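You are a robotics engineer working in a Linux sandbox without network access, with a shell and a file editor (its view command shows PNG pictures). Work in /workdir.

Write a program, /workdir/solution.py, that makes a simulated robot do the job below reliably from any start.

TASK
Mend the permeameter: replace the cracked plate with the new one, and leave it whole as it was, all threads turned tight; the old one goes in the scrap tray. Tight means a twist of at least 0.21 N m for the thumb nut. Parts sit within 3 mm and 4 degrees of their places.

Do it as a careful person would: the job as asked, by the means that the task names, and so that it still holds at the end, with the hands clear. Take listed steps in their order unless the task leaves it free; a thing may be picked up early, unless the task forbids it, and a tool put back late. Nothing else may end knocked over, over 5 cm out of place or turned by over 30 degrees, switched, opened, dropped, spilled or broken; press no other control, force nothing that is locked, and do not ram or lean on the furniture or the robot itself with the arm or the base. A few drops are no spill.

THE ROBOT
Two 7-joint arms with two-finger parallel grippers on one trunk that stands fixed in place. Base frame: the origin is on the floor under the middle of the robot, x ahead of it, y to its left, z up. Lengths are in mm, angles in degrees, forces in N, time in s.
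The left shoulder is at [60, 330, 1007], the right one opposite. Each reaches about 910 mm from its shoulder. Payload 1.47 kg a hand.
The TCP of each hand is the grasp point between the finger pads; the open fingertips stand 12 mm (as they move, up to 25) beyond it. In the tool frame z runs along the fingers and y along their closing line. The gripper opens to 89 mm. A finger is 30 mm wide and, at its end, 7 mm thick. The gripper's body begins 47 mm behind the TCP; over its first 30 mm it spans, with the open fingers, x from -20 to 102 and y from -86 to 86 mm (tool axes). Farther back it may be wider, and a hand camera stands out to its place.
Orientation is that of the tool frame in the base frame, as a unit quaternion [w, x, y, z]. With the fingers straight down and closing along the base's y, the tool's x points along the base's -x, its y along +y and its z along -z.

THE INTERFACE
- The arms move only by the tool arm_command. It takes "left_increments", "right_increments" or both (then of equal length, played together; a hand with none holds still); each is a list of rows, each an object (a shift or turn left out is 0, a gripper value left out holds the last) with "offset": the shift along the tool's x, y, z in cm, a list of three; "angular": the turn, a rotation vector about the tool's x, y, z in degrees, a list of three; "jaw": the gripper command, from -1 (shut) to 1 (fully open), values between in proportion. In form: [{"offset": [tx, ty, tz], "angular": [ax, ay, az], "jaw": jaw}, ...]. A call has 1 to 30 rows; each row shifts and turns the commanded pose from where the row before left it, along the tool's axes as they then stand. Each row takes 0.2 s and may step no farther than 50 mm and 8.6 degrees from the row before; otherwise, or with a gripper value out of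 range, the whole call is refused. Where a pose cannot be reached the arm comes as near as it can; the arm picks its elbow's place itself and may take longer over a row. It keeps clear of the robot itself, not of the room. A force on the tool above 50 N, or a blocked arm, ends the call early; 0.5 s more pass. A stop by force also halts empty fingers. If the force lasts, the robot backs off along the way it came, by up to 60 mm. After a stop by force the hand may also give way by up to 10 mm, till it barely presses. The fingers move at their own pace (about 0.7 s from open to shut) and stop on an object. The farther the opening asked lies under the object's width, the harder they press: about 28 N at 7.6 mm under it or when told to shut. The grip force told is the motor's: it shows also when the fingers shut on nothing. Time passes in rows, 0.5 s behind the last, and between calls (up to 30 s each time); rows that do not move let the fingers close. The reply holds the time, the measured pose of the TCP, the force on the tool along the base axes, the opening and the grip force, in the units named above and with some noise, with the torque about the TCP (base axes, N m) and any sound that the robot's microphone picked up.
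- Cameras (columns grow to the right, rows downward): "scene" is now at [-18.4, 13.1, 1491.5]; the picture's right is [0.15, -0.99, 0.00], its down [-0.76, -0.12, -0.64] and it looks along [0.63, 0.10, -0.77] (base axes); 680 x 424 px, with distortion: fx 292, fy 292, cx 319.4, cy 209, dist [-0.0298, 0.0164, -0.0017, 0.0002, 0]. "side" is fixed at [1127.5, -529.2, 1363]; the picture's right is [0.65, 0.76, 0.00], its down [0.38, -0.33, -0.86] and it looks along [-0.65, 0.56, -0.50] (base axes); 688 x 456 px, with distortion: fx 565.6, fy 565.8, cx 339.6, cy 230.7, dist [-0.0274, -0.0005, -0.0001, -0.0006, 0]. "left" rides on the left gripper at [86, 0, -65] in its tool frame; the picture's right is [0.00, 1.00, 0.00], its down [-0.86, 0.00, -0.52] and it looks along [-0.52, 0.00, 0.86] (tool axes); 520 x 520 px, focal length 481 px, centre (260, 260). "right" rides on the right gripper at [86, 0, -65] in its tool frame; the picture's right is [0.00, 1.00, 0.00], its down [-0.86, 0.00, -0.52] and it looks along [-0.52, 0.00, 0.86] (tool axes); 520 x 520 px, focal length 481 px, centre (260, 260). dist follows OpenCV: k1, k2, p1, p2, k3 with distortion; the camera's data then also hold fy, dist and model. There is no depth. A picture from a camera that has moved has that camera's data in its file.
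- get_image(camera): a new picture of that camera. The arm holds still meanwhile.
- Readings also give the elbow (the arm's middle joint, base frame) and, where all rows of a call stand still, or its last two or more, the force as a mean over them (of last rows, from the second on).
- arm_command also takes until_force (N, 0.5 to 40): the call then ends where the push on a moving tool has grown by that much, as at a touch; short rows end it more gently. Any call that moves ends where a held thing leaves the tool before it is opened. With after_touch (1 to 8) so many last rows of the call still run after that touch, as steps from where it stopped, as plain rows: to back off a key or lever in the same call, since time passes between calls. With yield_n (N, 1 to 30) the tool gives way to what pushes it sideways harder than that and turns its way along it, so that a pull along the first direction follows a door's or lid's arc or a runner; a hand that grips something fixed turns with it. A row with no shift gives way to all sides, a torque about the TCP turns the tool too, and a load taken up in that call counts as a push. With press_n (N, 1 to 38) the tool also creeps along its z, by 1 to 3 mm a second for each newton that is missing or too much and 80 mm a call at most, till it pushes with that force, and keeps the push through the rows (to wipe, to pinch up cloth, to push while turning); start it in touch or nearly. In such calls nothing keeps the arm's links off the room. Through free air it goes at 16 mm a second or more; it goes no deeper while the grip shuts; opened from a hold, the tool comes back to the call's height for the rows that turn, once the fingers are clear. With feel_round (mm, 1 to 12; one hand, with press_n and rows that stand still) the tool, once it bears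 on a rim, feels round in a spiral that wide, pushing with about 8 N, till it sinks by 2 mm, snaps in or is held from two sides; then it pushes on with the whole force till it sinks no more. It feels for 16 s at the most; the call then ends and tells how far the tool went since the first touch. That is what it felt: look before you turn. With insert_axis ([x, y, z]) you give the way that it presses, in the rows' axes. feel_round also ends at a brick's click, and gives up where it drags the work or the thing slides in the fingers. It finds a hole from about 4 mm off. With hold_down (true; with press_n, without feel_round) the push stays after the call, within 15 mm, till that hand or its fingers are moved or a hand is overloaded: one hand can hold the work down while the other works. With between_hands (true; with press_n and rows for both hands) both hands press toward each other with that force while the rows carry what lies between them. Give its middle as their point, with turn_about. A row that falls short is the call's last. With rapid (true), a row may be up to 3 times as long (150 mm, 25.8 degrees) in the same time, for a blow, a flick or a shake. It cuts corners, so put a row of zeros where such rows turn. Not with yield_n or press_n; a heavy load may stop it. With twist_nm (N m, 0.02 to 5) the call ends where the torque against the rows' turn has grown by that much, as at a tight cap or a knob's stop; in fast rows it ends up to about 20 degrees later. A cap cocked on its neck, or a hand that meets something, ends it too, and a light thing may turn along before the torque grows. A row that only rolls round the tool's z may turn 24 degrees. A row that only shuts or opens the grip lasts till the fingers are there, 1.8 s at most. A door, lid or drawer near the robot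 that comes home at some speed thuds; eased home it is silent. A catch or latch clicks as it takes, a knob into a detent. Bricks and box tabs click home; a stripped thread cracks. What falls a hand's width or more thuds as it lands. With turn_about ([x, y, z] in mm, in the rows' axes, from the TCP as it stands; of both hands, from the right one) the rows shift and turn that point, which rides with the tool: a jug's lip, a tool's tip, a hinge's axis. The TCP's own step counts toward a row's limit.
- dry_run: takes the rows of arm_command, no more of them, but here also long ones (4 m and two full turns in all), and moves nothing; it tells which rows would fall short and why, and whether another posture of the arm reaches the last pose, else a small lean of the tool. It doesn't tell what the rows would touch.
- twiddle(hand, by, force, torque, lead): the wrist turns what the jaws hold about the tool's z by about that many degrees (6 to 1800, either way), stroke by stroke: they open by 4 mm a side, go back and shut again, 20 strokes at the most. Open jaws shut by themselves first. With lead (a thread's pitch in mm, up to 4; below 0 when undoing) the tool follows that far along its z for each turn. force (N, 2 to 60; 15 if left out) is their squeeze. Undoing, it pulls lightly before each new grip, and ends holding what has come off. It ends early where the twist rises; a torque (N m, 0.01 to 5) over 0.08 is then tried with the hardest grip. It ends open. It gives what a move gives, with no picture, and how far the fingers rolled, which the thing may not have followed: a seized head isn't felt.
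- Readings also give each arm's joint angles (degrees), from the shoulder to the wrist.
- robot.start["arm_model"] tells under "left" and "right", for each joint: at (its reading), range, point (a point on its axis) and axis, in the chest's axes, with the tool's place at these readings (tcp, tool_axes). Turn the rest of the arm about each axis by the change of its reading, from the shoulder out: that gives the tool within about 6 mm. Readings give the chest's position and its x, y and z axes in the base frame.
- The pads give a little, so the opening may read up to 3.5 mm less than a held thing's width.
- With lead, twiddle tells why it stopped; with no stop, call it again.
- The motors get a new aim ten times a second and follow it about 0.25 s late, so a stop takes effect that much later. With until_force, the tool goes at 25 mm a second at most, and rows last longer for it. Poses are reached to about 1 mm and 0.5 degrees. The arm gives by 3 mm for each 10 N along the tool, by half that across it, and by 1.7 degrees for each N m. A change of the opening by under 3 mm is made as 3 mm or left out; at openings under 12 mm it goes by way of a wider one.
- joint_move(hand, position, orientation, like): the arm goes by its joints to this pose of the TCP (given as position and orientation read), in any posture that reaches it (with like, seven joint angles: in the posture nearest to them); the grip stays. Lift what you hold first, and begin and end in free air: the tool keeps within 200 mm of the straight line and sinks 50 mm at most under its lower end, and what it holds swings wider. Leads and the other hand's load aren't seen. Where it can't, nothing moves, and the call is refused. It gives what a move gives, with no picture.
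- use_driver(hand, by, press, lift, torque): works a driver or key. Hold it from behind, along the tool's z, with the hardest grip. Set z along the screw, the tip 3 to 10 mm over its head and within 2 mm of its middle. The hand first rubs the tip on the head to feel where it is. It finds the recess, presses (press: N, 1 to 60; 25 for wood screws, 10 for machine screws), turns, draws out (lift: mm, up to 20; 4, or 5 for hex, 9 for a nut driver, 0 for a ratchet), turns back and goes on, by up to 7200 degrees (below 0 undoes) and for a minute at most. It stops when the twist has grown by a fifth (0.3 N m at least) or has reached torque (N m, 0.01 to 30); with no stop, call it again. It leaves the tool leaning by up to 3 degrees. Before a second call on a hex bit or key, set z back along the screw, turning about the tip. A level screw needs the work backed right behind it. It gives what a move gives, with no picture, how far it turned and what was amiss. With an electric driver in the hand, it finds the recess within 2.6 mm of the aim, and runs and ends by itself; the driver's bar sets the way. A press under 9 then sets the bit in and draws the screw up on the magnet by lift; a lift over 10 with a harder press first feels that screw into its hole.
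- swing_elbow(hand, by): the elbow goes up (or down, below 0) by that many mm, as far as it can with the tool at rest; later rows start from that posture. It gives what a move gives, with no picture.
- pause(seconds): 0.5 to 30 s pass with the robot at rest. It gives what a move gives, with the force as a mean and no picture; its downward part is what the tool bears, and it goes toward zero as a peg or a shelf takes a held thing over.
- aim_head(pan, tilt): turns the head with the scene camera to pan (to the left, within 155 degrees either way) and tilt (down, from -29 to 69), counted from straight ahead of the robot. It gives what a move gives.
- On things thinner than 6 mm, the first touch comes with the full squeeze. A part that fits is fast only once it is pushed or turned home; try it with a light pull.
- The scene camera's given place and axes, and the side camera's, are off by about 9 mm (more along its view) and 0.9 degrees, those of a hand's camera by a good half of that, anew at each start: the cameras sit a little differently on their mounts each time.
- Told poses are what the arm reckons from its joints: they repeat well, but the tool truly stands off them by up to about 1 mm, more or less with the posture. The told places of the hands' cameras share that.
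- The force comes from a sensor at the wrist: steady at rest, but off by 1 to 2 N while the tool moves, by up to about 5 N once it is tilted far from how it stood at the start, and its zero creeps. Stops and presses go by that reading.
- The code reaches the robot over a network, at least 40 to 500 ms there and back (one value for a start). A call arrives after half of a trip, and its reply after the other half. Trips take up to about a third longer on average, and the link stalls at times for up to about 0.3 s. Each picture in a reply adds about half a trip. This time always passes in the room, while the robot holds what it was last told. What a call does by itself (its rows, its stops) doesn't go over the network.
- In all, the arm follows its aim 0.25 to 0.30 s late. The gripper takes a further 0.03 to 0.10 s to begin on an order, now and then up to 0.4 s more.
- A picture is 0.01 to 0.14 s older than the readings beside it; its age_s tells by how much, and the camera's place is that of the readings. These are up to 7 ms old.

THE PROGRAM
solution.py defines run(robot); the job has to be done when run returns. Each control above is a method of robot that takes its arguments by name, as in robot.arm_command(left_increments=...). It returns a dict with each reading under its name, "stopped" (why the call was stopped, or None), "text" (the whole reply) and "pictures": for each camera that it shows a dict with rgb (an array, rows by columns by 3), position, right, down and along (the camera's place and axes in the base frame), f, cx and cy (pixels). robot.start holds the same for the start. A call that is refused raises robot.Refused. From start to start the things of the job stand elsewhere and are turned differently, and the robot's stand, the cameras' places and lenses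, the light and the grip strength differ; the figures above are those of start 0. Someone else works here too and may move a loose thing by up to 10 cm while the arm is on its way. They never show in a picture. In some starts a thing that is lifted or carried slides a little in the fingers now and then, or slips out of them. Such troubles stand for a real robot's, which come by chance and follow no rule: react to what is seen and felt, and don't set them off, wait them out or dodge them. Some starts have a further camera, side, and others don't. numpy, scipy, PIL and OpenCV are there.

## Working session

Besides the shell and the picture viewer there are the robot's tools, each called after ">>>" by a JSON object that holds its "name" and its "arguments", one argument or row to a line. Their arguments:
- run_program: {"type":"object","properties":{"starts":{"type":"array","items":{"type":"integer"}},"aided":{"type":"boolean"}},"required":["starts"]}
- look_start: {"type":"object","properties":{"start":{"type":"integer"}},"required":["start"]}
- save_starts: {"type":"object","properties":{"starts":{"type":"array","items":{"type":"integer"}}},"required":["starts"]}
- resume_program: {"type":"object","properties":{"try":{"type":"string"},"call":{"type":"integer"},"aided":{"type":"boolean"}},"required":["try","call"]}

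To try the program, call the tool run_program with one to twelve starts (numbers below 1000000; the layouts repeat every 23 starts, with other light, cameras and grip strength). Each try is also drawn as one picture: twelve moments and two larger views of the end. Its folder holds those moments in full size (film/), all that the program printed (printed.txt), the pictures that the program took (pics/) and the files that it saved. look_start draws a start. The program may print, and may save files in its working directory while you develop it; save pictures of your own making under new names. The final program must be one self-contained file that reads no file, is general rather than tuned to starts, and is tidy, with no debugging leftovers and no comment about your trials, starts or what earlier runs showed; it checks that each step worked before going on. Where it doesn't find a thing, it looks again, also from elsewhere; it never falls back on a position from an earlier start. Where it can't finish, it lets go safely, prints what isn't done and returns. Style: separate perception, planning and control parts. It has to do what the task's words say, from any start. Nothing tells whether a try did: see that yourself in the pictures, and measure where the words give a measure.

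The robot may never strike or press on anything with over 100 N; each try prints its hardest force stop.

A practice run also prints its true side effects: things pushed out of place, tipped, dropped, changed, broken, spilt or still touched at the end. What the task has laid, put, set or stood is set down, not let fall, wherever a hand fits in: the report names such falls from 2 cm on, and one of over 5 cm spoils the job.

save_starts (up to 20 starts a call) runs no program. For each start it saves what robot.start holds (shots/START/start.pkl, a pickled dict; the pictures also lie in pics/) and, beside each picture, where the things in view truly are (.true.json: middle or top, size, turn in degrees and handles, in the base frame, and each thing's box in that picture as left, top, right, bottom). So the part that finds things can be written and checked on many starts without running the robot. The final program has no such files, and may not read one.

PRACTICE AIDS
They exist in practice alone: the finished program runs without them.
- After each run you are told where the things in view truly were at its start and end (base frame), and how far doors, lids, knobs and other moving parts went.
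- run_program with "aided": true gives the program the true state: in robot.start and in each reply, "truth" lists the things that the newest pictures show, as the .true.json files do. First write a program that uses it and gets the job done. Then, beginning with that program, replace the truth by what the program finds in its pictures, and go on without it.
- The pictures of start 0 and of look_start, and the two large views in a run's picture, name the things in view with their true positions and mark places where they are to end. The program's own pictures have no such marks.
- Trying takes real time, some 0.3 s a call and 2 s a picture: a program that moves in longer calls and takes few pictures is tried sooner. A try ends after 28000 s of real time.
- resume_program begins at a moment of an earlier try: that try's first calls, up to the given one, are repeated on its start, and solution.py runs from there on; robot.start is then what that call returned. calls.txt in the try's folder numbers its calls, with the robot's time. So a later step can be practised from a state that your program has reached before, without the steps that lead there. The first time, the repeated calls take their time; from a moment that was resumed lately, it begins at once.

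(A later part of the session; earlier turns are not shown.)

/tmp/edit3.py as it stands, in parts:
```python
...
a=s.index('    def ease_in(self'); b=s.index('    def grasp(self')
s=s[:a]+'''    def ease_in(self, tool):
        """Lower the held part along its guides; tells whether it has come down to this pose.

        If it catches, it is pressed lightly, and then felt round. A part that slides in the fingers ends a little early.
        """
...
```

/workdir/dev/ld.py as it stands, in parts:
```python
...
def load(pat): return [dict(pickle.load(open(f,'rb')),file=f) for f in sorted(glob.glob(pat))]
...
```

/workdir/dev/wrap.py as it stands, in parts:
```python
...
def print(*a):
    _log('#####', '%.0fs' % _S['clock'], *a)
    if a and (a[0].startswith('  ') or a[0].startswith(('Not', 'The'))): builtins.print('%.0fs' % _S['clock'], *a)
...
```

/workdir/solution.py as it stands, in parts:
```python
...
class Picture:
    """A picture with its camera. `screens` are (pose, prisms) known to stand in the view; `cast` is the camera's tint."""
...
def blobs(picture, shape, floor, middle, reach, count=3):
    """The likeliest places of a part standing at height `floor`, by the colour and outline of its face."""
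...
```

```bash
cd /workdir && ls dev | head -80; for s in 150 156; do echo "== $s"; python3 - <<EOF
import json,glob,os
for f in sorted(glob.glob('runs/040_start$s/pics/*.json')):
    d=json.load(open(f))
    n=int(os.path.basename(f)[:3])
    if 140<=n<=400:
        print(os.path.basename(f), [round(x) for x in d['position']], [round(x,2) for x in d['along']], d.get('age_s'))
EOF
done
```

```text
base.py
bp.py
c1.py
drift.py
e1.py
e10.py
e11.py
e12.py
e13.py
e14.py
e15.py
e16.py
e17.py
e18.py
e19.py
e2.py
e20.py
e21.py
e3.py
e4.py
e5.py
e6.py
e7.py
e8.py
e9.py
ed.py
f1.py
f2.py
f3.py
f4.py
f5.py
final_v10.py
g1.py
g2.py
gap.py
layouts.py
ld.py
lg.sh
lib.py
m1.py
mc.py
nuts.py
ny.py
show.py
simplan.py
simsum.py
tr.py
v1.py
wrap.py
== 150
150_left.json [761, -168, 1088] [0.02, -0.01, -1.0] 0.033
154_left.json [700, 282, 976] [-0.29, -0.43, -0.86] 0.021
164_left.json [699, 283, 880] [-0.29, -0.43, -0.86] 0.049
177_right.json [483, 4, 985] [0.36, -0.15, -0.92] 0.043
180_right.json [523, 129, 956] [0.03, -0.68, -0.73] 0.036
183_right.json [650, -14, 987] [-0.35, -0.19, -0.92] 0.026
186_right.json [698, -200, 957] [-0.54, 0.41, -0.73] 0.022
189_right.json [565, -198, 976] [0.1, 0.5, -0.86] 0.046
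193_right.json [637, -21, 978] [-0.43, -0.23, -0.87] 0.022
197_right.json [636, -21, 884] [-0.43, -0.23, -0.87] 0.049
207_right.json [710, 18, 1019] [-0.46, -0.25, -0.85] 0.035
210_right.json [731, -164, 1072] [-0.44, 0.27, -0.86] 0.039
213_right.json [569, 137, 1072] [-0.02, -0.52, -0.85] 0.025
216_right.json [482, 5, 987] [0.36, -0.15, -0.92] 0.048
219_right.json [522, 130, 955] [0.04, -0.69, -0.73] 0.035
222_right.json [649, -13, 987] [-0.35, -0.19, -0.92] 0.039
225_right.json [697, -200, 957] [-0.55, 0.41, -0.73] 0.052
229_right.json [564, -198, 976] [0.1, 0.5, -0.86] 0.042
234_right.json [849, -151, 1074] [-0.28, -0.06, -0.96] 0.048
238_right.json [653, -127, 977] [-0.46, -0.15, -0.87] 0.034
242_right.json [654, -128, 885] [-0.46, -0.15, -0.87] 0.027
250_right.json [653, -128, 842] [-0.46, -0.16, -0.87] 0.051
261_right.json [849, -150, 1073] [-0.27, -0.06, -0.96] 0.033
264_right.json [854, -149, 1054] [-0.29, -0.06, -0.96] 0.043
270_left.json [700, 283, 977] [-0.29, -0.43, -0.86] 0.03
274_left.json [820, -26, 997] [-0.24, 0.11, -0.96] 0.039
278_left.json [822, -28, 904] [-0.27, 0.13, -0.95] 0.025
287_left.json [822, -27, 861] [-0.26, 0.13, -0.96] 0.052
298_left.json [632, -114, 975] [-0.41, 0.32, -0.86] 0.044
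302_left.json [631, -114, 883] [-0.41, 0.32, -0.86] 0.03
311_left.json [633, -114, 839] [-0.41, 0.32, -0.85] 0.052
314_left.json [700, 282, 880] [-0.3, -0.43, -0.85] 0.03
325_left.json [699, 283, 976] [-0.29, -0.43, -0.86] 0.022
329_left.json [699, 283, 976] [-0.29, -0.43, -0.86] 0.024
333_left.json [638, 315, 976] [-0.5, -0.13, -0.86] 0.046
337_left.json [638, 315, 898] [-0.49, -0.13, -0.86] 0.05
342_left.json [639, 315, 856] [-0.5, -0.13, -0.86] 0.047
346_left.json [700, 282, 897] [-0.29, -0.42, -0.86] 0.042
355_left.json [699, 283, 976] [-0.29, -0.43, -0.85] 0.051
359_left.json [700, 283, 976] [-0.29, -0.43, -0.85] 0.048
363_left.json [659, 341, 976] [-0.43, 0.28, -0.86] 0.02
367_left.json [660, 340, 896] [-0.43, 0.28, -0.86] 0.024
372_left.json [660, 340, 854] [-0.43, 0.28, -0.86] 0.041
375_left.json [701, 283, 951] [-0.29, -0.43, -0.85] 0.047
385_left.json [700, 283, 976] [-0.29, -0.43, -0.85] 0.028
389_left.json [727, 324, 976] [-0.29, -0.43, -0.85] 0.023
393_left.json [764, 35, 977] [-0.48, 0.2, -0.86] 0.026
397_left.json [764, 34, 887] [-0.48, 0.2, -0.86] 0.033
== 156
145_left.json [719, 56, 896] [0.12, 0.51, -0.85] 0.028
155_left.json [737, -159, 1084] [-0.11, 0.08, -0.99] 0.035
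160_left.json [718, 57, 976] [0.13, 0.5, -0.86] 0.038
169_left.json [719, 57, 882] [0.12, 0.5, -0.86] 0.04
182_right.json [490, 143, 985] [0.41, -0.05, -0.91] 0.03
185_right.json [501, 270, 959] [0.21, -0.63, -0.75] 0.046
188_right.json [664, 163, 987] [-0.3, -0.25, -0.92] 0.025
191_right.json [736, -19, 960] [-0.57, 0.32, -0.75] 0.046
195_right.json [616, -36, 976] [0.01, 0.51, -0.86] 0.032
199_right.json [652, 155, 976] [-0.39, -0.33, -0.86] 0.032
203_right.json [652, 154, 882] [-0.39, -0.33, -0.86] 0.023
211_right.json [653, 154, 838] [-0.4, -0.33, -0.85] 0.049
222_right.json [820, -114, 1061] [-0.38, -0.11, -0.92] 0.018
225_right.json [824, -113, 1039] [-0.39, -0.11, -0.91] 0.029
231_left.json [718, 58, 976] [0.13, 0.5, -0.85] 0.022
235_left.json [592, -217, 975] [-0.36, 0.38, -0.86] 0.02
240_left.json [595, -214, 882] [-0.36, 0.37, -0.86] 0.021
251_right.json [690, -96, 1022] [-0.48, -0.18, -0.86] 0.022
254_right.json [686, -280, 1072] [-0.4, 0.33, -0.86] 0.028
257_right.json [568, 40, 1074] [-0.09, -0.51, -0.86] 0.038
260_right.json [464, -79, 987] [0.34, -0.19, -0.92] 0.044
264_right.json [521, 40, 956] [-0.06, -0.68, -0.73] 0.026
267_right.json [627, -119, 986] [-0.37, -0.14, -0.92] 0.042
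270_right.json [649, -310, 956] [-0.48, 0.48, -0.73] 0.038
273_right.json [517, -291, 975] [0.18, 0.49, -0.86] 0.023
279_left.json [718, 58, 975] [0.14, 0.5, -0.85] 0.02
283_left.json [620, -253, 984] [-0.28, 0.3, -0.91] 0.038
287_left.json [624, -255, 888] [-0.32, 0.33, -0.89] 0.029
296_left.json [623, -256, 846] [-0.31, 0.33, -0.89] 0.019
307_left.json [676, -48, 976] [-0.44, 0.27, -0.86] 0.03
311_left.json [676, -47, 882] [-0.44, 0.27, -0.86] 0.048
320_left.json [676, -48, 839] [-0.44, 0.27, -0.86] 0.037
323_left.json [718, 58, 881] [0.12, 0.5, -0.86] 0.033
332_left.json [717, 58, 976] [0.14, 0.5, -0.86] 0.037
336_left.json [717, 58, 976] [0.14, 0.5, -0.86] 0.034
340_left.json [654, 128, 976] [-0.3, 0.41, -0.86] 0.017
344_left.json [654, 127, 898] [-0.3, 0.41, -0.86] 0.022
350_left.json [654, 127, 855] [-0.3, 0.41, -0.86] 0.045
353_left.json [718, 56, 896] [0.12, 0.5, -0.86] 0.023
362_left.json [718, 58, 976] [0.14, 0.5, -0.86] 0.023
366_left.json [718, 57, 976] [0.14, 0.5, -0.86] 0.05
370_left.json [720, 399, 975] [-0.27, -0.45, -0.85] 0.034
374_left.json [720, 399, 896] [-0.27, -0.45, -0.85] 0.037
379_left.json [720, 398, 853] [-0.27, -0.45, -0.85] 0.036
384_left.json [718, 58, 951] [0.12, 0.5, -0.86] 0.036
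393_left.json [716, 57, 976] [0.14, 0.49, -0.86] 0.027
397_left.json [729, 106, 976] [0.14, 0.5, -0.85] 0.034
```

View /workdir/runs/040_start150/film.png

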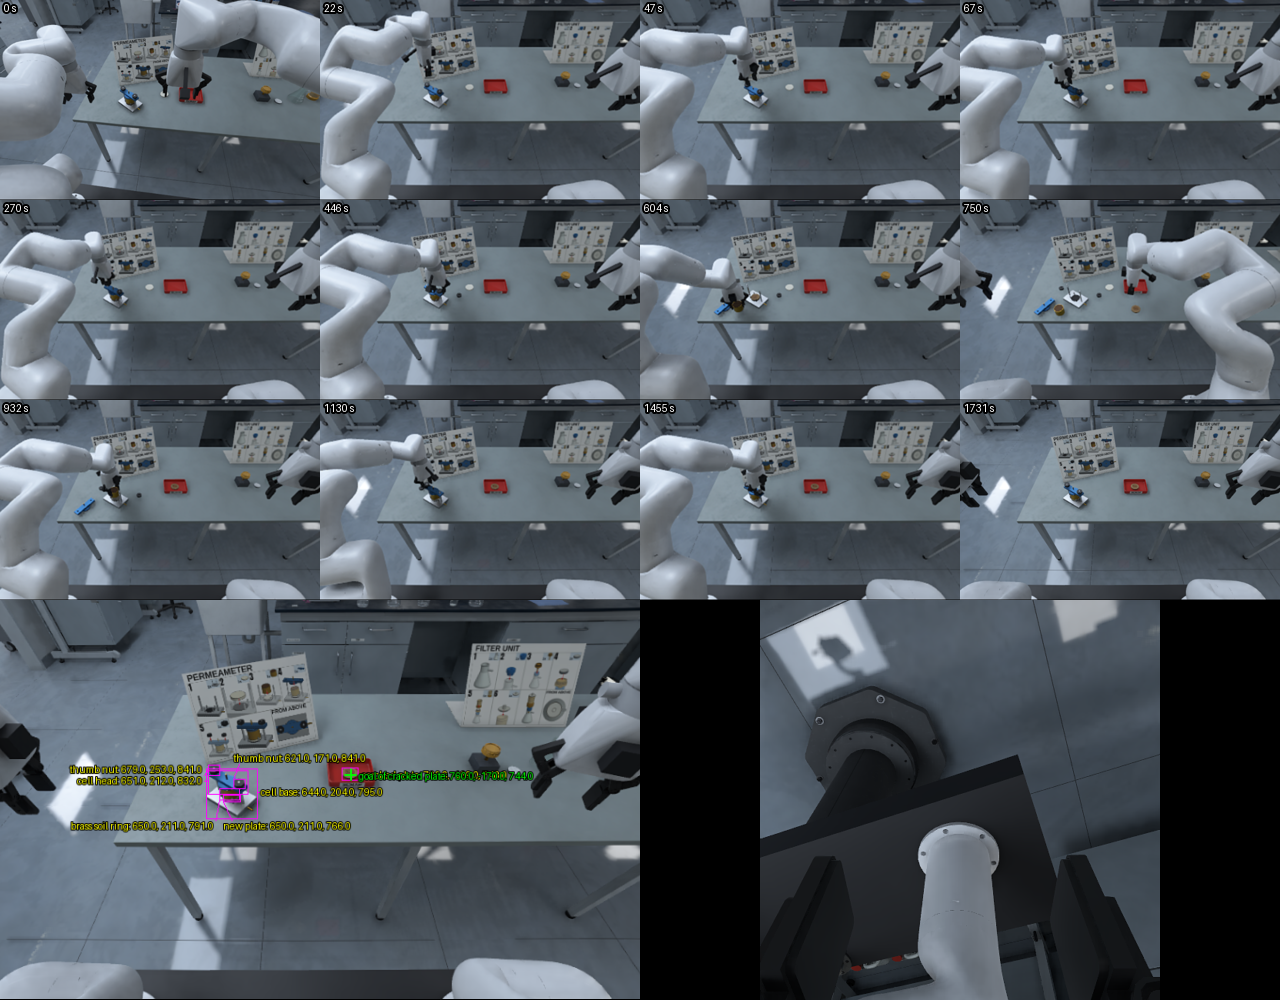

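View /workdir/runs/040_start156/film.png

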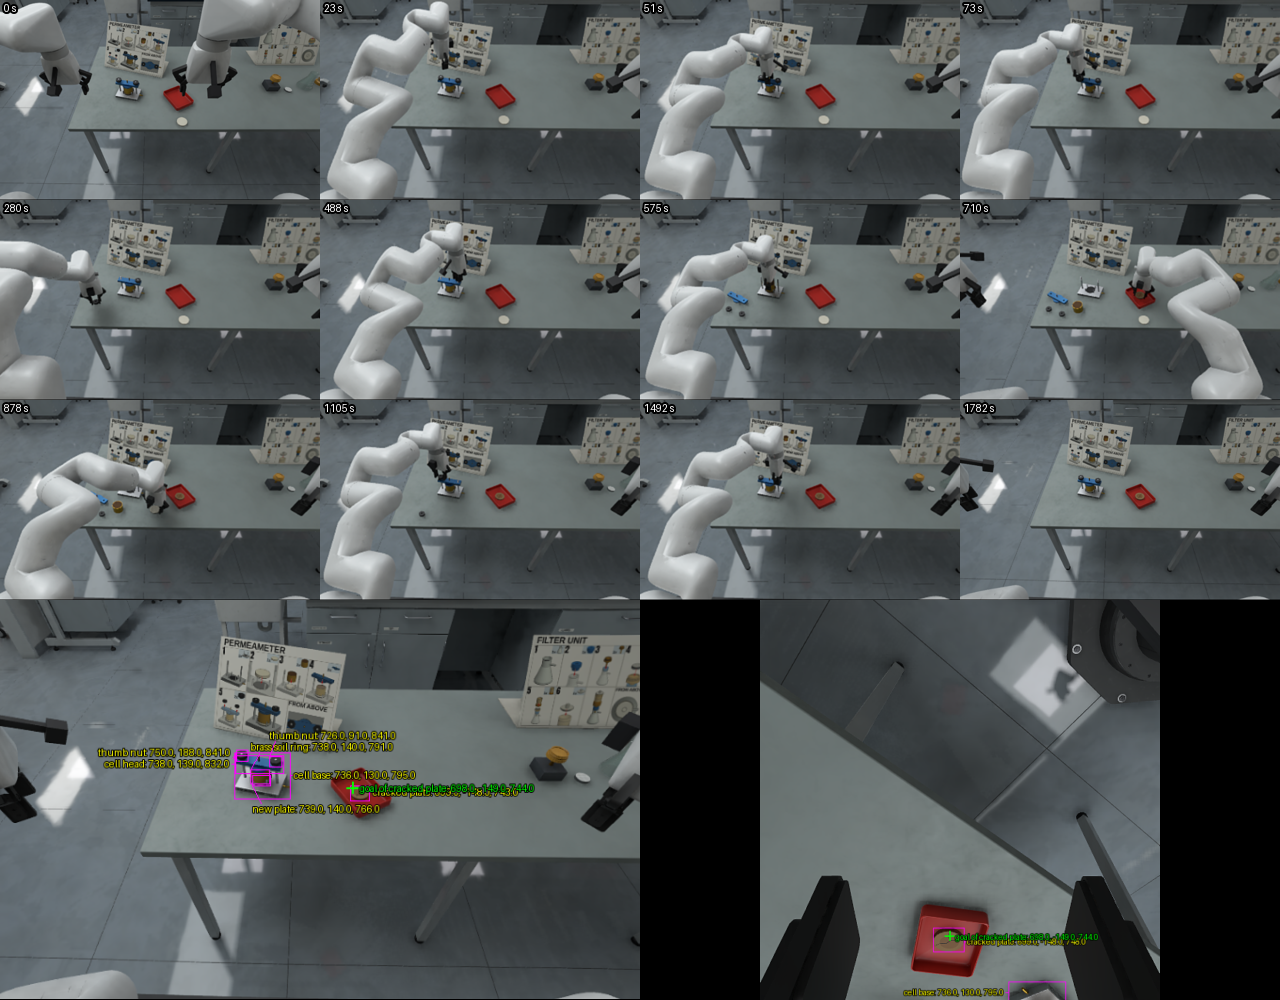

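```bash
cd /workdir && python3 - <<'EOF'
import json, numpy as np, cv2
from PIL import Image
import solution as S
def load(run,n):
    d=json.load(open(f'runs/{run}/pics/{n}.json')); d['rgb']=np.array(Image.open(f'runs/{run}/pics/{n}.png').convert('RGB')); return d
rows=[]
for run,names,shape in (('040_start150',['197_right','207_right','242_right'],S.OLD_PLATE),('040_start156',['240_left','251_right','287_left'],S.NEW_PLATE)):
    row=[]
    for n in names:
        d=load(run,n); p=S.Picture(d)
        c=np.array(d['position']); a=np.array(d['along']); mid=c+a*(740-c[2])/a[2]
        b=S.blobs(p,shape,740,mid,200,1)
        print(run,n,[(round(s,2),np.round(pl[:3,3])) for s,pl in b])
        im=d['rgb'].copy(); cv2.putText(im,run[4:]+' '+n,(5,20),0,0.6,(255,255,0),2); row.append(cv2.resize(im,(420,420)))
    rows.append(np.hstack(row))
Image.fromarray(np.vstack(rows)).save('/tmp/missed.png')
EOF
grep -n "" runs/040_start150/calls.txt | sed -n 180,200p
```

```text
040_start150 197_right [(0.88, array([565., -57., 740.]))]
040_start150 207_right [(0.92, array([ 578., -146.,  740.]))]
040_start150 242_right [(0.87, array([ 577., -151.,  740.]))]
040_start156 240_left [(0.88, array([ 534., -154.,  740.]))]
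040_start156 251_right [(0.93, array([ 562., -198.,  740.]))]
040_start156 287_left [(0.88, array([ 566., -198.,  740.]))]
180:180 721.7 s arm_command
181:181 722.6 s arm_command
182:182 722.9 s get_image
183:183 725.3 s arm_command
184:184 726.3 s arm_command
185:185 726.5 s get_image
186:186 730.6 s arm_command
187:187 731.6 s arm_command
188:188 731.8 s get_image
189:189 734.5 s arm_command
190:190 735.4 s arm_command
191:191 735.6 s get_image
192:192 738.5 s arm_command
193:193 739.4 s arm_command
194:194 739.6 s get_image
195:195 742.3 s arm_command
196:196 743.3 s arm_command
197:197 743.5 s get_image
198:198 746.3 s arm_command
199:199 747.2 s arm_command
200:200 747.5 s get_image
```

View /tmp/missed.png

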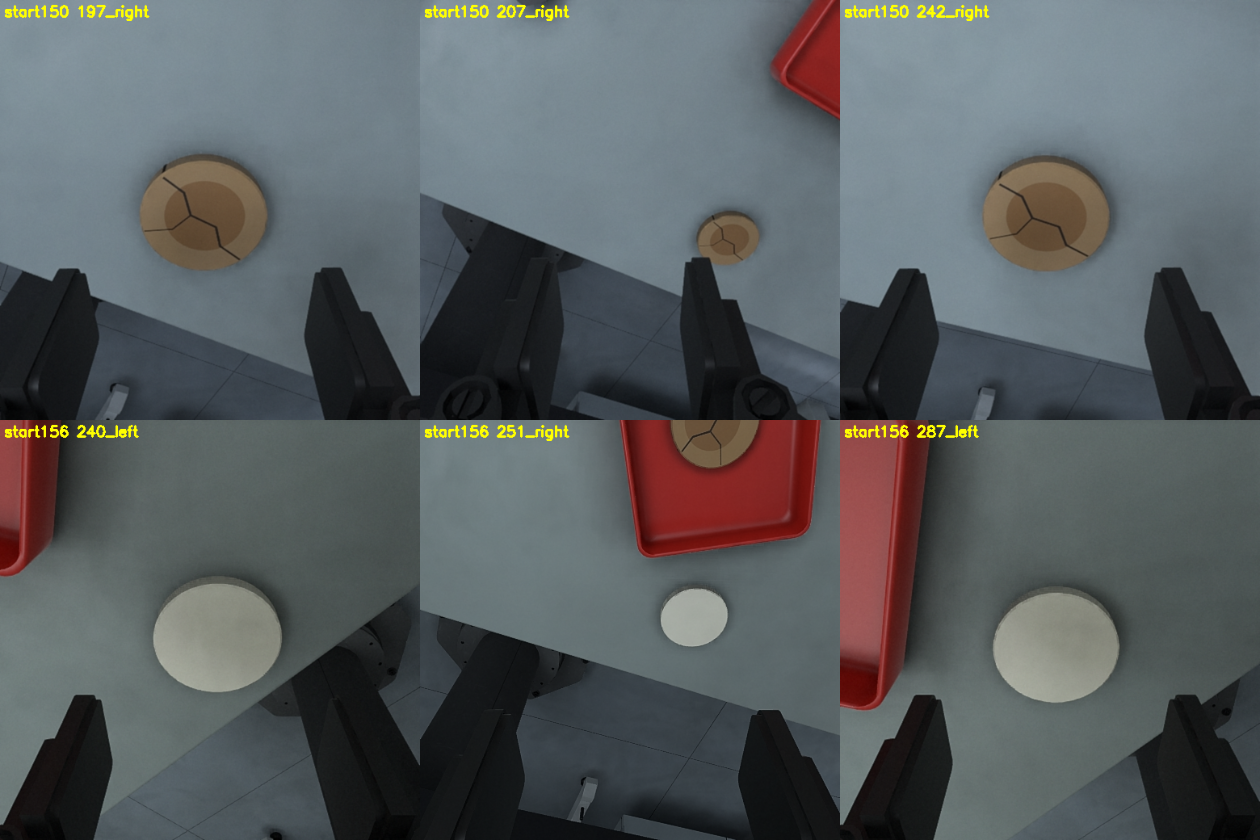

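>>> {"name": "run_program", "arguments": {
  "starts": [161,162,163,164,165,166,167,168,169,170,171,172],
  "aided": false
}}

```text
start 161: the program ran to its end; ended at 1583 s after 522 calls; force stops 0; side effects: none; picture: runs/041_start161/film.png
truly, at the start (base frame, mm): cell base middle [598.0, -42.0, 795.0], turned 43.0 degrees; new plate middle [600.0, 135.0, 744.0], turned -49.0 degrees; brass soil ring middle [591.0, -49.0, 791.0], turned 43.0 degrees; cell head middle [591.0, -49.0, 832.0], turned 43.0 degrees; thumb nut middle [554.0, -83.0, 841.0], turned 43.0 degrees; thumb nut middle [627.0, -15.0, 841.0], turned 43.0 degrees; cracked plate middle [591.0, -49.0, 766.0], turned 43.0 degrees; scrap top [804.0, 101.0, 744.0], turned -1.0 degrees; cell leaflet middle [582.0, 397.0, 873.0], turned -7.0 degrees
truly, at the end (base frame, mm): cell base middle [598.0, -42.0, 795.0], turned 42.0 degrees; new plate middle [591.0, -50.0, 766.0], turned -47.0 degrees; brass soil ring middle [590.0, -49.0, 791.0], turned 42.0 degrees; cell head middle [590.0, -49.0, 832.0], turned 42.0 degrees; thumb nut middle [553.0, -82.0, 841.0], turned 7.0 degrees; thumb nut middle [627.0, -15.0, 841.0], turned 58.0 degrees; cracked plate middle [803.0, 103.0, 748.0], turned 35.0 degrees; scrap top [804.0, 101.0, 744.0], turned -1.0 degrees; cell leaflet middle [582.0, 397.0, 873.0], turned -7.0 degrees
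find the cell, the new plate and the scrap tray
slide the cell within reach
take off the thumb nut
take off the thumb nut
take off the head
take off the soil ring
put the cracked plate in the scrap tray
put on the new plate
put on the soil ring
put on the head
put on the thumb nut
put on the thumb nut
tighten the thumb nuts
The permeameter is mended.

start 162: the program ran to its end; ended at 1674 s after 500 calls; force stops 0; side effects: none; picture: runs/041_start162/film.png
truly, at the start (base frame, mm): cell base middle [685.0, -8.0, 795.0], turned -47.0 degrees; new plate middle [589.0, -243.0, 744.0], turned -162.0 degrees; brass soil ring middle [678.0, -1.0, 791.0], turned -47.0 degrees; cell head middle [678.0, -1.0, 832.0], turned -47.0 degrees; thumb nut middle [644.0, 36.0, 841.0], turned -47.0 degrees; thumb nut middle [712.0, -37.0, 841.0], turned -47.0 degrees; cracked plate middle [678.0, -1.0, 766.0], turned -47.0 degrees; scrap top [760.0, -270.0, 744.0], turned -90.0 degrees
truly, at the end (base frame, mm): cell base middle [684.0, -8.0, 795.0], turned -47.0 degrees; new plate middle [677.0, 0.0, 766.0], turned 142.0 degrees; brass soil ring middle [678.0, 0.0, 791.0], turned -47.0 degrees; cell head middle [677.0, -1.0, 832.0], turned -47.0 degrees; thumb nut middle [643.0, 36.0, 841.0], turned 123.0 degrees; thumb nut middle [711.0, -38.0, 841.0], turned 167.0 degrees; cracked plate middle [759.0, -271.0, 748.0], turned 4.0 degrees; scrap top [760.0, -270.0, 744.0], turned -90.0 degrees
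find the cell, the new plate and the scrap tray
slide the cell within reach
take off the thumb nut
take off the thumb nut
take off the head
take off the soil ring
put the cracked plate in the scrap tray
put on the new plate
put on the soil ring
put on the head
put on the thumb nut
put on the thumb nut
tighten the thumb nuts
The permeameter is mended.

start 163: the program ran to its end; ended at 1586 s after 528 calls; force stops 0; side effects: none; picture: runs/041_start163/film.png
truly, at the start (base frame, mm): cell base middle [636.0, 80.0, 795.0], turned -91.0 degrees; new plate middle [547.0, -64.0, 744.0], turned -99.0 degrees; brass soil ring middle [636.0, 90.0, 791.0], turned -91.0 degrees; cell head middle [636.0, 90.0, 832.0], turned -91.0 degrees; thumb nut middle [637.0, 140.0, 841.0], turned -91.0 degrees; thumb nut middle [635.0, 40.0, 841.0], turned -91.0 degrees; cracked plate middle [636.0, 90.0, 766.0], turned -91.0 degrees; scrap top [760.0, -170.0, 744.0], turned -90.0 degrees; scrap tray middle [760.0, -170.0, 754.0], turned -90.0 degrees
truly, at the end (base frame, mm): cell base middle [635.0, 81.0, 795.0], turned -91.0 degrees; new plate middle [636.0, 91.0, 766.0], turned -151.0 degrees; brass soil ring middle [635.0, 91.0, 791.0], turned -92.0 degrees; cell head middle [636.0, 91.0, 832.0], turned -91.0 degrees; thumb nut middle [636.0, 141.0, 841.0], turned 63.0 degrees; thumb nut middle [634.0, 41.0, 841.0], turned 108.0 degrees; cracked plate middle [761.0, -171.0, 748.0], turned -86.0 degrees; scrap top [760.0, -170.0, 744.0], turned -90.0 degrees
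find the cell, the new plate and the scrap tray
slide the cell within reach
take off the thumb nut
take off the thumb nut
take off the head
take off the soil ring
put the cracked plate in the scrap tray
put on the new plate
put on the soil ring
put on the head
put on the thumb nut
put on the thumb nut
tighten the thumb nuts
The permeameter is mended.

start 164: the program ran to its end; ended at 1748 s after 542 calls; force stops 0; side effects: none; picture: runs/041_start164/film.png
truly, at the start (base frame, mm): cell base middle [618.0, 212.0, 795.0], turned -137.0 degrees; new plate middle [754.0, -89.0, 744.0], turned 98.0 degrees; brass soil ring middle [625.0, 219.0, 791.0], turned -137.0 degrees; cell head middle [625.0, 219.0, 832.0], turned -137.0 degrees; thumb nut middle [661.0, 253.0, 841.0], turned -137.0 degrees; thumb nut middle [589.0, 185.0, 841.0], turned -137.0 degrees; cracked plate middle [625.0, 219.0, 766.0], turned -137.0 degrees; scrap top [582.0, -129.0, 744.0], turned 98.0 degrees; scrap tray middle [582.0, -129.0, 754.0], turned 98.0 degrees
truly, at the end (base frame, mm): cell base middle [617.0, 213.0, 795.0], turned -136.0 degrees; new plate middle [625.0, 220.0, 766.0], turned 179.0 degrees; brass soil ring middle [625.0, 219.0, 791.0], turned -136.0 degrees; cell head middle [625.0, 220.0, 832.0], turned -137.0 degrees; thumb nut middle [661.0, 254.0, 841.0], turned 121.0 degrees; thumb nut middle [588.0, 185.0, 841.0], turned -164.0 degrees; cracked plate middle [582.0, -130.0, 748.0], turned 139.0 degrees; scrap top [582.0, -129.0, 744.0], turned 98.0 degrees
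find the cell, the new plate and the scrap tray
slide the cell within reach
take off the thumb nut
take off the thumb nut
take off the head
take off the soil ring
put the cracked plate in the scrap tray
put on the new plate
put on the soil ring
put on the head
put on the thumb nut
put on the thumb nut
tighten the thumb nuts
The permeameter is mended.

start 165: the program ran to its end; ended at 1752 s after 582 calls; force stops 0; side effects: none; picture: runs/041_start165/film.png
truly, at the start (base frame, mm): cell base middle [670.0, 10.0, 795.0], turned -129.0 degrees; new plate middle [818.0, 59.0, 744.0], turned -9.0 degrees; brass soil ring middle [676.0, 17.0, 791.0], turned -129.0 degrees; cell head middle [676.0, 17.0, 832.0], turned -129.0 degrees; thumb nut middle [707.0, 56.0, 841.0], turned -129.0 degrees; thumb nut middle [645.0, -22.0, 841.0], turned -129.0 degrees; cracked plate middle [676.0, 17.0, 766.0], turned -129.0 degrees; scrap top [656.0, -240.0, 744.0], turned 10.0 degrees; scrap tray middle [656.0, -240.0, 754.0], turned 10.0 degrees
truly, at the end (base frame, mm): cell base middle [670.0, 10.0, 795.0], turned -129.0 degrees; new plate middle [676.0, 17.0, 766.0], turned 102.0 degrees; brass soil ring middle [676.0, 17.0, 791.0], turned -108.0 degrees; cell head middle [677.0, 18.0, 832.0], turned -129.0 degrees; thumb nut middle [707.0, 57.0, 841.0], turned 179.0 degrees; thumb nut middle [645.0, -21.0, 841.0], turned -165.0 degrees; cracked plate middle [658.0, -238.0, 748.0], turned 149.0 degrees; scrap top [656.0, -240.0, 744.0], turned 10.0 degrees
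find the cell, the new plate and the scrap tray
slide the cell within reach
take off the thumb nut
take off the thumb nut
take off the head
take off the soil ring
put the cracked plate in the scrap tray
put on the new plate
put on the soil ring
put on the head
put on the thumb nut
put on the thumb nut
tighten the thumb nuts
The permeameter is mended.

start 166: the program ran to its end; ended at 1574 s after 569 calls; force stops 0; side effects: none; picture: runs/041_start166/film.png
truly, at the start (base frame, mm): cell base middle [713.0, 177.0, 795.0], turned -132.0 degrees; new plate middle [663.0, -119.0, 744.0], turned 47.0 degrees; brass soil ring middle [720.0, 185.0, 791.0], turned -132.0 degrees; cell head middle [720.0, 185.0, 832.0], turned -132.0 degrees; thumb nut middle [754.0, 221.0, 841.0], turned -132.0 degrees; thumb nut middle [686.0, 148.0, 841.0], turned -132.0 degrees; cracked plate middle [720.0, 185.0, 766.0], turned -132.0 degrees; scrap top [810.0, -170.0, 744.0], turned -90.0 degrees
truly, at the end (base frame, mm): cell base middle [711.0, 179.0, 795.0], turned -135.0 degrees; new plate middle [718.0, 185.0, 766.0], turned 135.0 degrees; brass soil ring middle [718.0, 185.0, 791.0], turned -134.0 degrees; cell head middle [718.0, 186.0, 832.0], turned -135.0 degrees; thumb nut middle [753.0, 221.0, 841.0], turned -152.0 degrees; thumb nut middle [683.0, 150.0, 841.0], turned -175.0 degrees; cracked plate middle [803.0, -167.0, 748.0], turned 91.0 degrees; scrap top [810.0, -170.0, 744.0], turned -90.0 degrees
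find the cell, the new plate and the scrap tray
slide the cell within reach
take off the thumb nut
take off the thumb nut
take off the head
take off the soil ring
put the cracked plate in the scrap tray
put on the new plate
put on the soil ring
put on the head
put on the thumb nut
put on the thumb nut
tighten the thumb nuts
The permeameter is mended.

start 167: the program ran to its end; ended at 1706 s after 558 calls; force stops 0; side effects: none; picture: runs/041_start167/film.png
truly, at the start (base frame, mm): cell base middle [725.0, 253.0, 795.0], turned -160.0 degrees; new plate middle [552.0, 149.0, 744.0], turned -99.0 degrees; brass soil ring middle [734.0, 257.0, 791.0], turned -160.0 degrees; cell head middle [734.0, 257.0, 832.0], turned -160.0 degrees; thumb nut middle [781.0, 274.0, 841.0], turned -160.0 degrees; thumb nut middle [688.0, 240.0, 841.0], turned -160.0 degrees; cracked plate middle [734.0, 257.0, 766.0], turned -160.0 degrees; scrap top [706.0, -50.0, 744.0], turned -167.0 degrees; scrap tray middle [706.0, -50.0, 754.0], turned -167.0 degrees
truly, at the end (base frame, mm): cell base middle [725.0, 257.0, 795.0], turned -161.0 degrees; new plate middle [735.0, 260.0, 766.0], turned -59.0 degrees; brass soil ring middle [734.0, 260.0, 791.0], turned -163.0 degrees; cell head middle [735.0, 261.0, 832.0], turned -162.0 degrees; thumb nut middle [782.0, 277.0, 841.0], turned -153.0 degrees; thumb nut middle [688.0, 245.0, 841.0], turned 170.0 degrees; cracked plate middle [705.0, -50.0, 748.0], turned 129.0 degrees; scrap top [706.0, -50.0, 744.0], turned -167.0 degrees
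find the cell, the new plate and the scrap tray
slide the cell within reach
take off the thumb nut
take off the thumb nut
take off the head
take off the soil ring
put the cracked plate in the scrap tray
put on the new plate
put on the soil ring
put on the head
  the head slipped out of the fingers
put on the thumb nut
  the thumb nut lies where this hand can't grip it
put on the thumb nut
tighten the thumb nuts
The permeameter is mended.

start 168: the program ran to its end; ended at 1557 s after 557 calls; force stops 0; side effects: none; picture: runs/041_start168/film.png
truly, at the start (base frame, mm): cell base middle [682.0, 142.0, 795.0], turned -133.0 degrees; new plate middle [794.0, -112.0, 744.0], turned -57.0 degrees; brass soil ring middle [688.0, 149.0, 791.0], turned -133.0 degrees; cell head middle [688.0, 149.0, 832.0], turned -133.0 degrees; thumb nut middle [723.0, 186.0, 841.0], turned -133.0 degrees; thumb nut middle [654.0, 113.0, 841.0], turned -133.0 degrees; cracked plate middle [688.0, 149.0, 766.0], turned -133.0 degrees; scrap top [585.0, -223.0, 744.0], turned 60.0 degrees; scrap tray middle [585.0, -223.0, 754.0], turned 60.0 degrees
truly, at the end (base frame, mm): cell base middle [681.0, 142.0, 795.0], turned -133.0 degrees; new plate middle [688.0, 150.0, 766.0], turned 80.0 degrees; brass soil ring middle [688.0, 150.0, 791.0], turned -113.0 degrees; cell head middle [688.0, 150.0, 832.0], turned -133.0 degrees; thumb nut middle [722.0, 186.0, 841.0], turned -160.0 degrees; thumb nut middle [654.0, 113.0, 841.0], turned -167.0 degrees; cracked plate middle [588.0, -217.0, 748.0], turned 106.0 degrees; scrap top [585.0, -223.0, 744.0], turned 60.0 degrees
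find the cell, the new plate and the scrap tray
slide the cell within reach
take off the thumb nut
take off the thumb nut
take off the head
take off the soil ring
put the cracked plate in the scrap tray
put on the new plate
put on the soil ring
put on the head
put on the thumb nut
put on the thumb nut
tighten the thumb nuts
The permeameter is mended.

start 169: the program ran to its end; ended at 1599 s after 592 calls; force stops 0; side effects: none; picture: runs/041_start169/film.png
truly, at the start (base frame, mm): cell base middle [632.0, 91.0, 795.0], turned -80.0 degrees; new plate middle [764.0, 86.0, 744.0], turned 149.0 degrees; brass soil ring middle [630.0, 101.0, 791.0], turned -80.0 degrees; cell head middle [630.0, 101.0, 832.0], turned -80.0 degrees; thumb nut middle [621.0, 150.0, 841.0], turned -80.0 degrees; thumb nut middle [639.0, 52.0, 841.0], turned -80.0 degrees; cracked plate middle [630.0, 101.0, 766.0], turned -80.0 degrees; scrap top [760.0, -170.0, 744.0], turned -90.0 degrees
truly, at the end (base frame, mm): cell base middle [631.0, 92.0, 795.0], turned -81.0 degrees; new plate middle [630.0, 101.0, 766.0], turned 94.0 degrees; brass soil ring middle [630.0, 102.0, 791.0], turned -101.0 degrees; cell head middle [630.0, 102.0, 832.0], turned -81.0 degrees; thumb nut middle [622.0, 151.0, 841.0], turned 104.0 degrees; thumb nut middle [637.0, 52.0, 841.0], turned 118.0 degrees; cracked plate middle [761.0, -170.0, 748.0], turned 3.0 degrees; scrap top [760.0, -170.0, 744.0], turned -90.0 degrees
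find the cell, the new plate and the scrap tray
slide the cell within reach
take off the thumb nut
take off the thumb nut
take off the head
take off the soil ring
put the cracked plate in the scrap tray
put on the new plate
  the fingers closed to 39 mm, not on the new plate
put on the soil ring
put on the head
put on the thumb nut
put on the thumb nut
tighten the thumb nuts
The permeameter is mended.

start 170: the program ran to its end; ended at 1527 s after 525 calls; force stops 0; side effects: none; picture: runs/041_start170/film.png
truly, at the start (base frame, mm): cell base middle [601.0, 147.0, 795.0], turned -124.0 degrees; new plate middle [763.0, 97.0, 744.0], turned -19.0 degrees; brass soil ring middle [607.0, 155.0, 791.0], turned -124.0 degrees; cell head middle [606.0, 155.0, 832.0], turned -124.0 degrees; thumb nut middle [634.0, 197.0, 841.0], turned -124.0 degrees; thumb nut middle [579.0, 114.0, 841.0], turned -124.0 degrees; cracked plate middle [607.0, 155.0, 766.0], turned -124.0 degrees; scrap top [670.0, -63.0, 744.0], turned 93.0 degrees; scrap tray middle [670.0, -63.0, 754.0], turned 93.0 degrees
truly, at the end (base frame, mm): cell base middle [599.0, 147.0, 795.0], turned -127.0 degrees; new plate middle [605.0, 155.0, 766.0], turned 52.0 degrees; brass soil ring middle [605.0, 155.0, 791.0], turned -127.0 degrees; cell head middle [606.0, 156.0, 832.0], turned -127.0 degrees; thumb nut middle [635.0, 195.0, 841.0], turned -142.0 degrees; thumb nut middle [575.0, 116.0, 841.0], turned -144.0 degrees; cracked plate middle [669.0, -63.0, 748.0], turned 147.0 degrees; scrap top [670.0, -63.0, 744.0], turned 93.0 degrees
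find the cell, the new plate and the scrap tray
slide the cell within reach
take off the thumb nut
take off the thumb nut
take off the head
take off the soil ring
put the cracked plate in the scrap tray
put on the new plate
put on the soil ring
put on the head
put on the thumb nut
put on the thumb nut
tighten the thumb nuts
The permeameter is mended.

start 171: the program ran to its end; ended at 2043 s after 719 calls; force stops 0; side effects: none; picture: runs/041_start171/film.png
truly, at the start (base frame, mm): cell base middle [649.0, 10.0, 795.0], turned -75.0 degrees; new plate middle [770.0, -28.0, 744.0], turned 103.0 degrees; brass soil ring middle [646.0, 19.0, 791.0], turned -75.0 degrees; cell head middle [646.0, 19.0, 832.0], turned -75.0 degrees; thumb nut middle [633.0, 68.0, 841.0], turned -75.0 degrees; thumb nut middle [659.0, -29.0, 841.0], turned -75.0 degrees; cracked plate middle [646.0, 19.0, 766.0], turned -75.0 degrees; scrap top [760.0, -270.0, 744.0], turned -90.0 degrees; scrap tray middle [760.0, -270.0, 754.0], turned -90.0 degrees
truly, at the end (base frame, mm): cell base middle [648.0, 10.0, 795.0], turned -74.0 degrees; new plate middle [647.0, 20.0, 766.0], turned 86.0 degrees; brass soil ring middle [647.0, 19.0, 791.0], turned -95.0 degrees; cell head middle [646.0, 20.0, 832.0], turned -75.0 degrees; thumb nut middle [632.0, 68.0, 841.0], turned 28.0 degrees; thumb nut middle [659.0, -29.0, 841.0], turned -84.0 degrees; cracked plate middle [763.0, -270.0, 748.0], turned -175.0 degrees; scrap top [760.0, -270.0, 744.0], turned -90.0 degrees
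find the cell, the new plate and the scrap tray
slide the cell within reach
take off the thumb nut
  the thumb nut slipped out of the fingers
  the thumb nut has fallen over
take off the thumb nut
  the thumb nut slipped out of the fingers
  the thumb nut has fallen over
  the thumb nut has fallen over
take off the head
take off the soil ring
put the cracked plate in the scrap tray
put on the new plate
put on the soil ring
put on the head
put on the thumb nut
put on the thumb nut
tighten the thumb nuts
The permeameter is mended.

start 172: the program ran to its end; ended at 1552 s after 574 calls; force stops 0; side effects: none; picture: runs/041_start172/film.png
truly, at the start (base frame, mm): cell base middle [677.0, 69.0, 795.0], turned -26.0 degrees; new plate middle [572.0, -55.0, 744.0], turned 87.0 degrees; brass soil ring middle [668.0, 73.0, 791.0], turned -26.0 degrees; cell head middle [668.0, 73.0, 832.0], turned -26.0 degrees; thumb nut middle [623.0, 95.0, 841.0], turned -26.0 degrees; thumb nut middle [713.0, 52.0, 841.0], turned -26.0 degrees; cracked plate middle [668.0, 73.0, 766.0], turned -26.0 degrees; scrap top [725.0, -136.0, 744.0], turned -75.0 degrees
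truly, at the end (base frame, mm): cell base middle [677.0, 70.0, 795.0], turned -26.0 degrees; new plate middle [668.0, 74.0, 766.0], turned 103.0 degrees; brass soil ring middle [668.0, 74.0, 791.0], turned 54.0 degrees; cell head middle [668.0, 74.0, 832.0], turned -26.0 degrees; thumb nut middle [623.0, 96.0, 841.0], turned -50.0 degrees; thumb nut middle [713.0, 52.0, 841.0], turned -34.0 degrees; cracked plate middle [726.0, -136.0, 748.0], turned -132.0 degrees; scrap top [725.0, -136.0, 744.0], turned -75.0 degrees
find the cell, the new plate and the scrap tray
slide the cell within reach
take off the thumb nut
take off the thumb nut
take off the head
take off the soil ring
put the cracked plate in the scrap tray
put on the new plate
  the fingers came down on something beside the new plate
put on the soil ring
put on the head
put on the thumb nut
put on the thumb nut
tighten the thumb nuts
The permeameter is mended.
```

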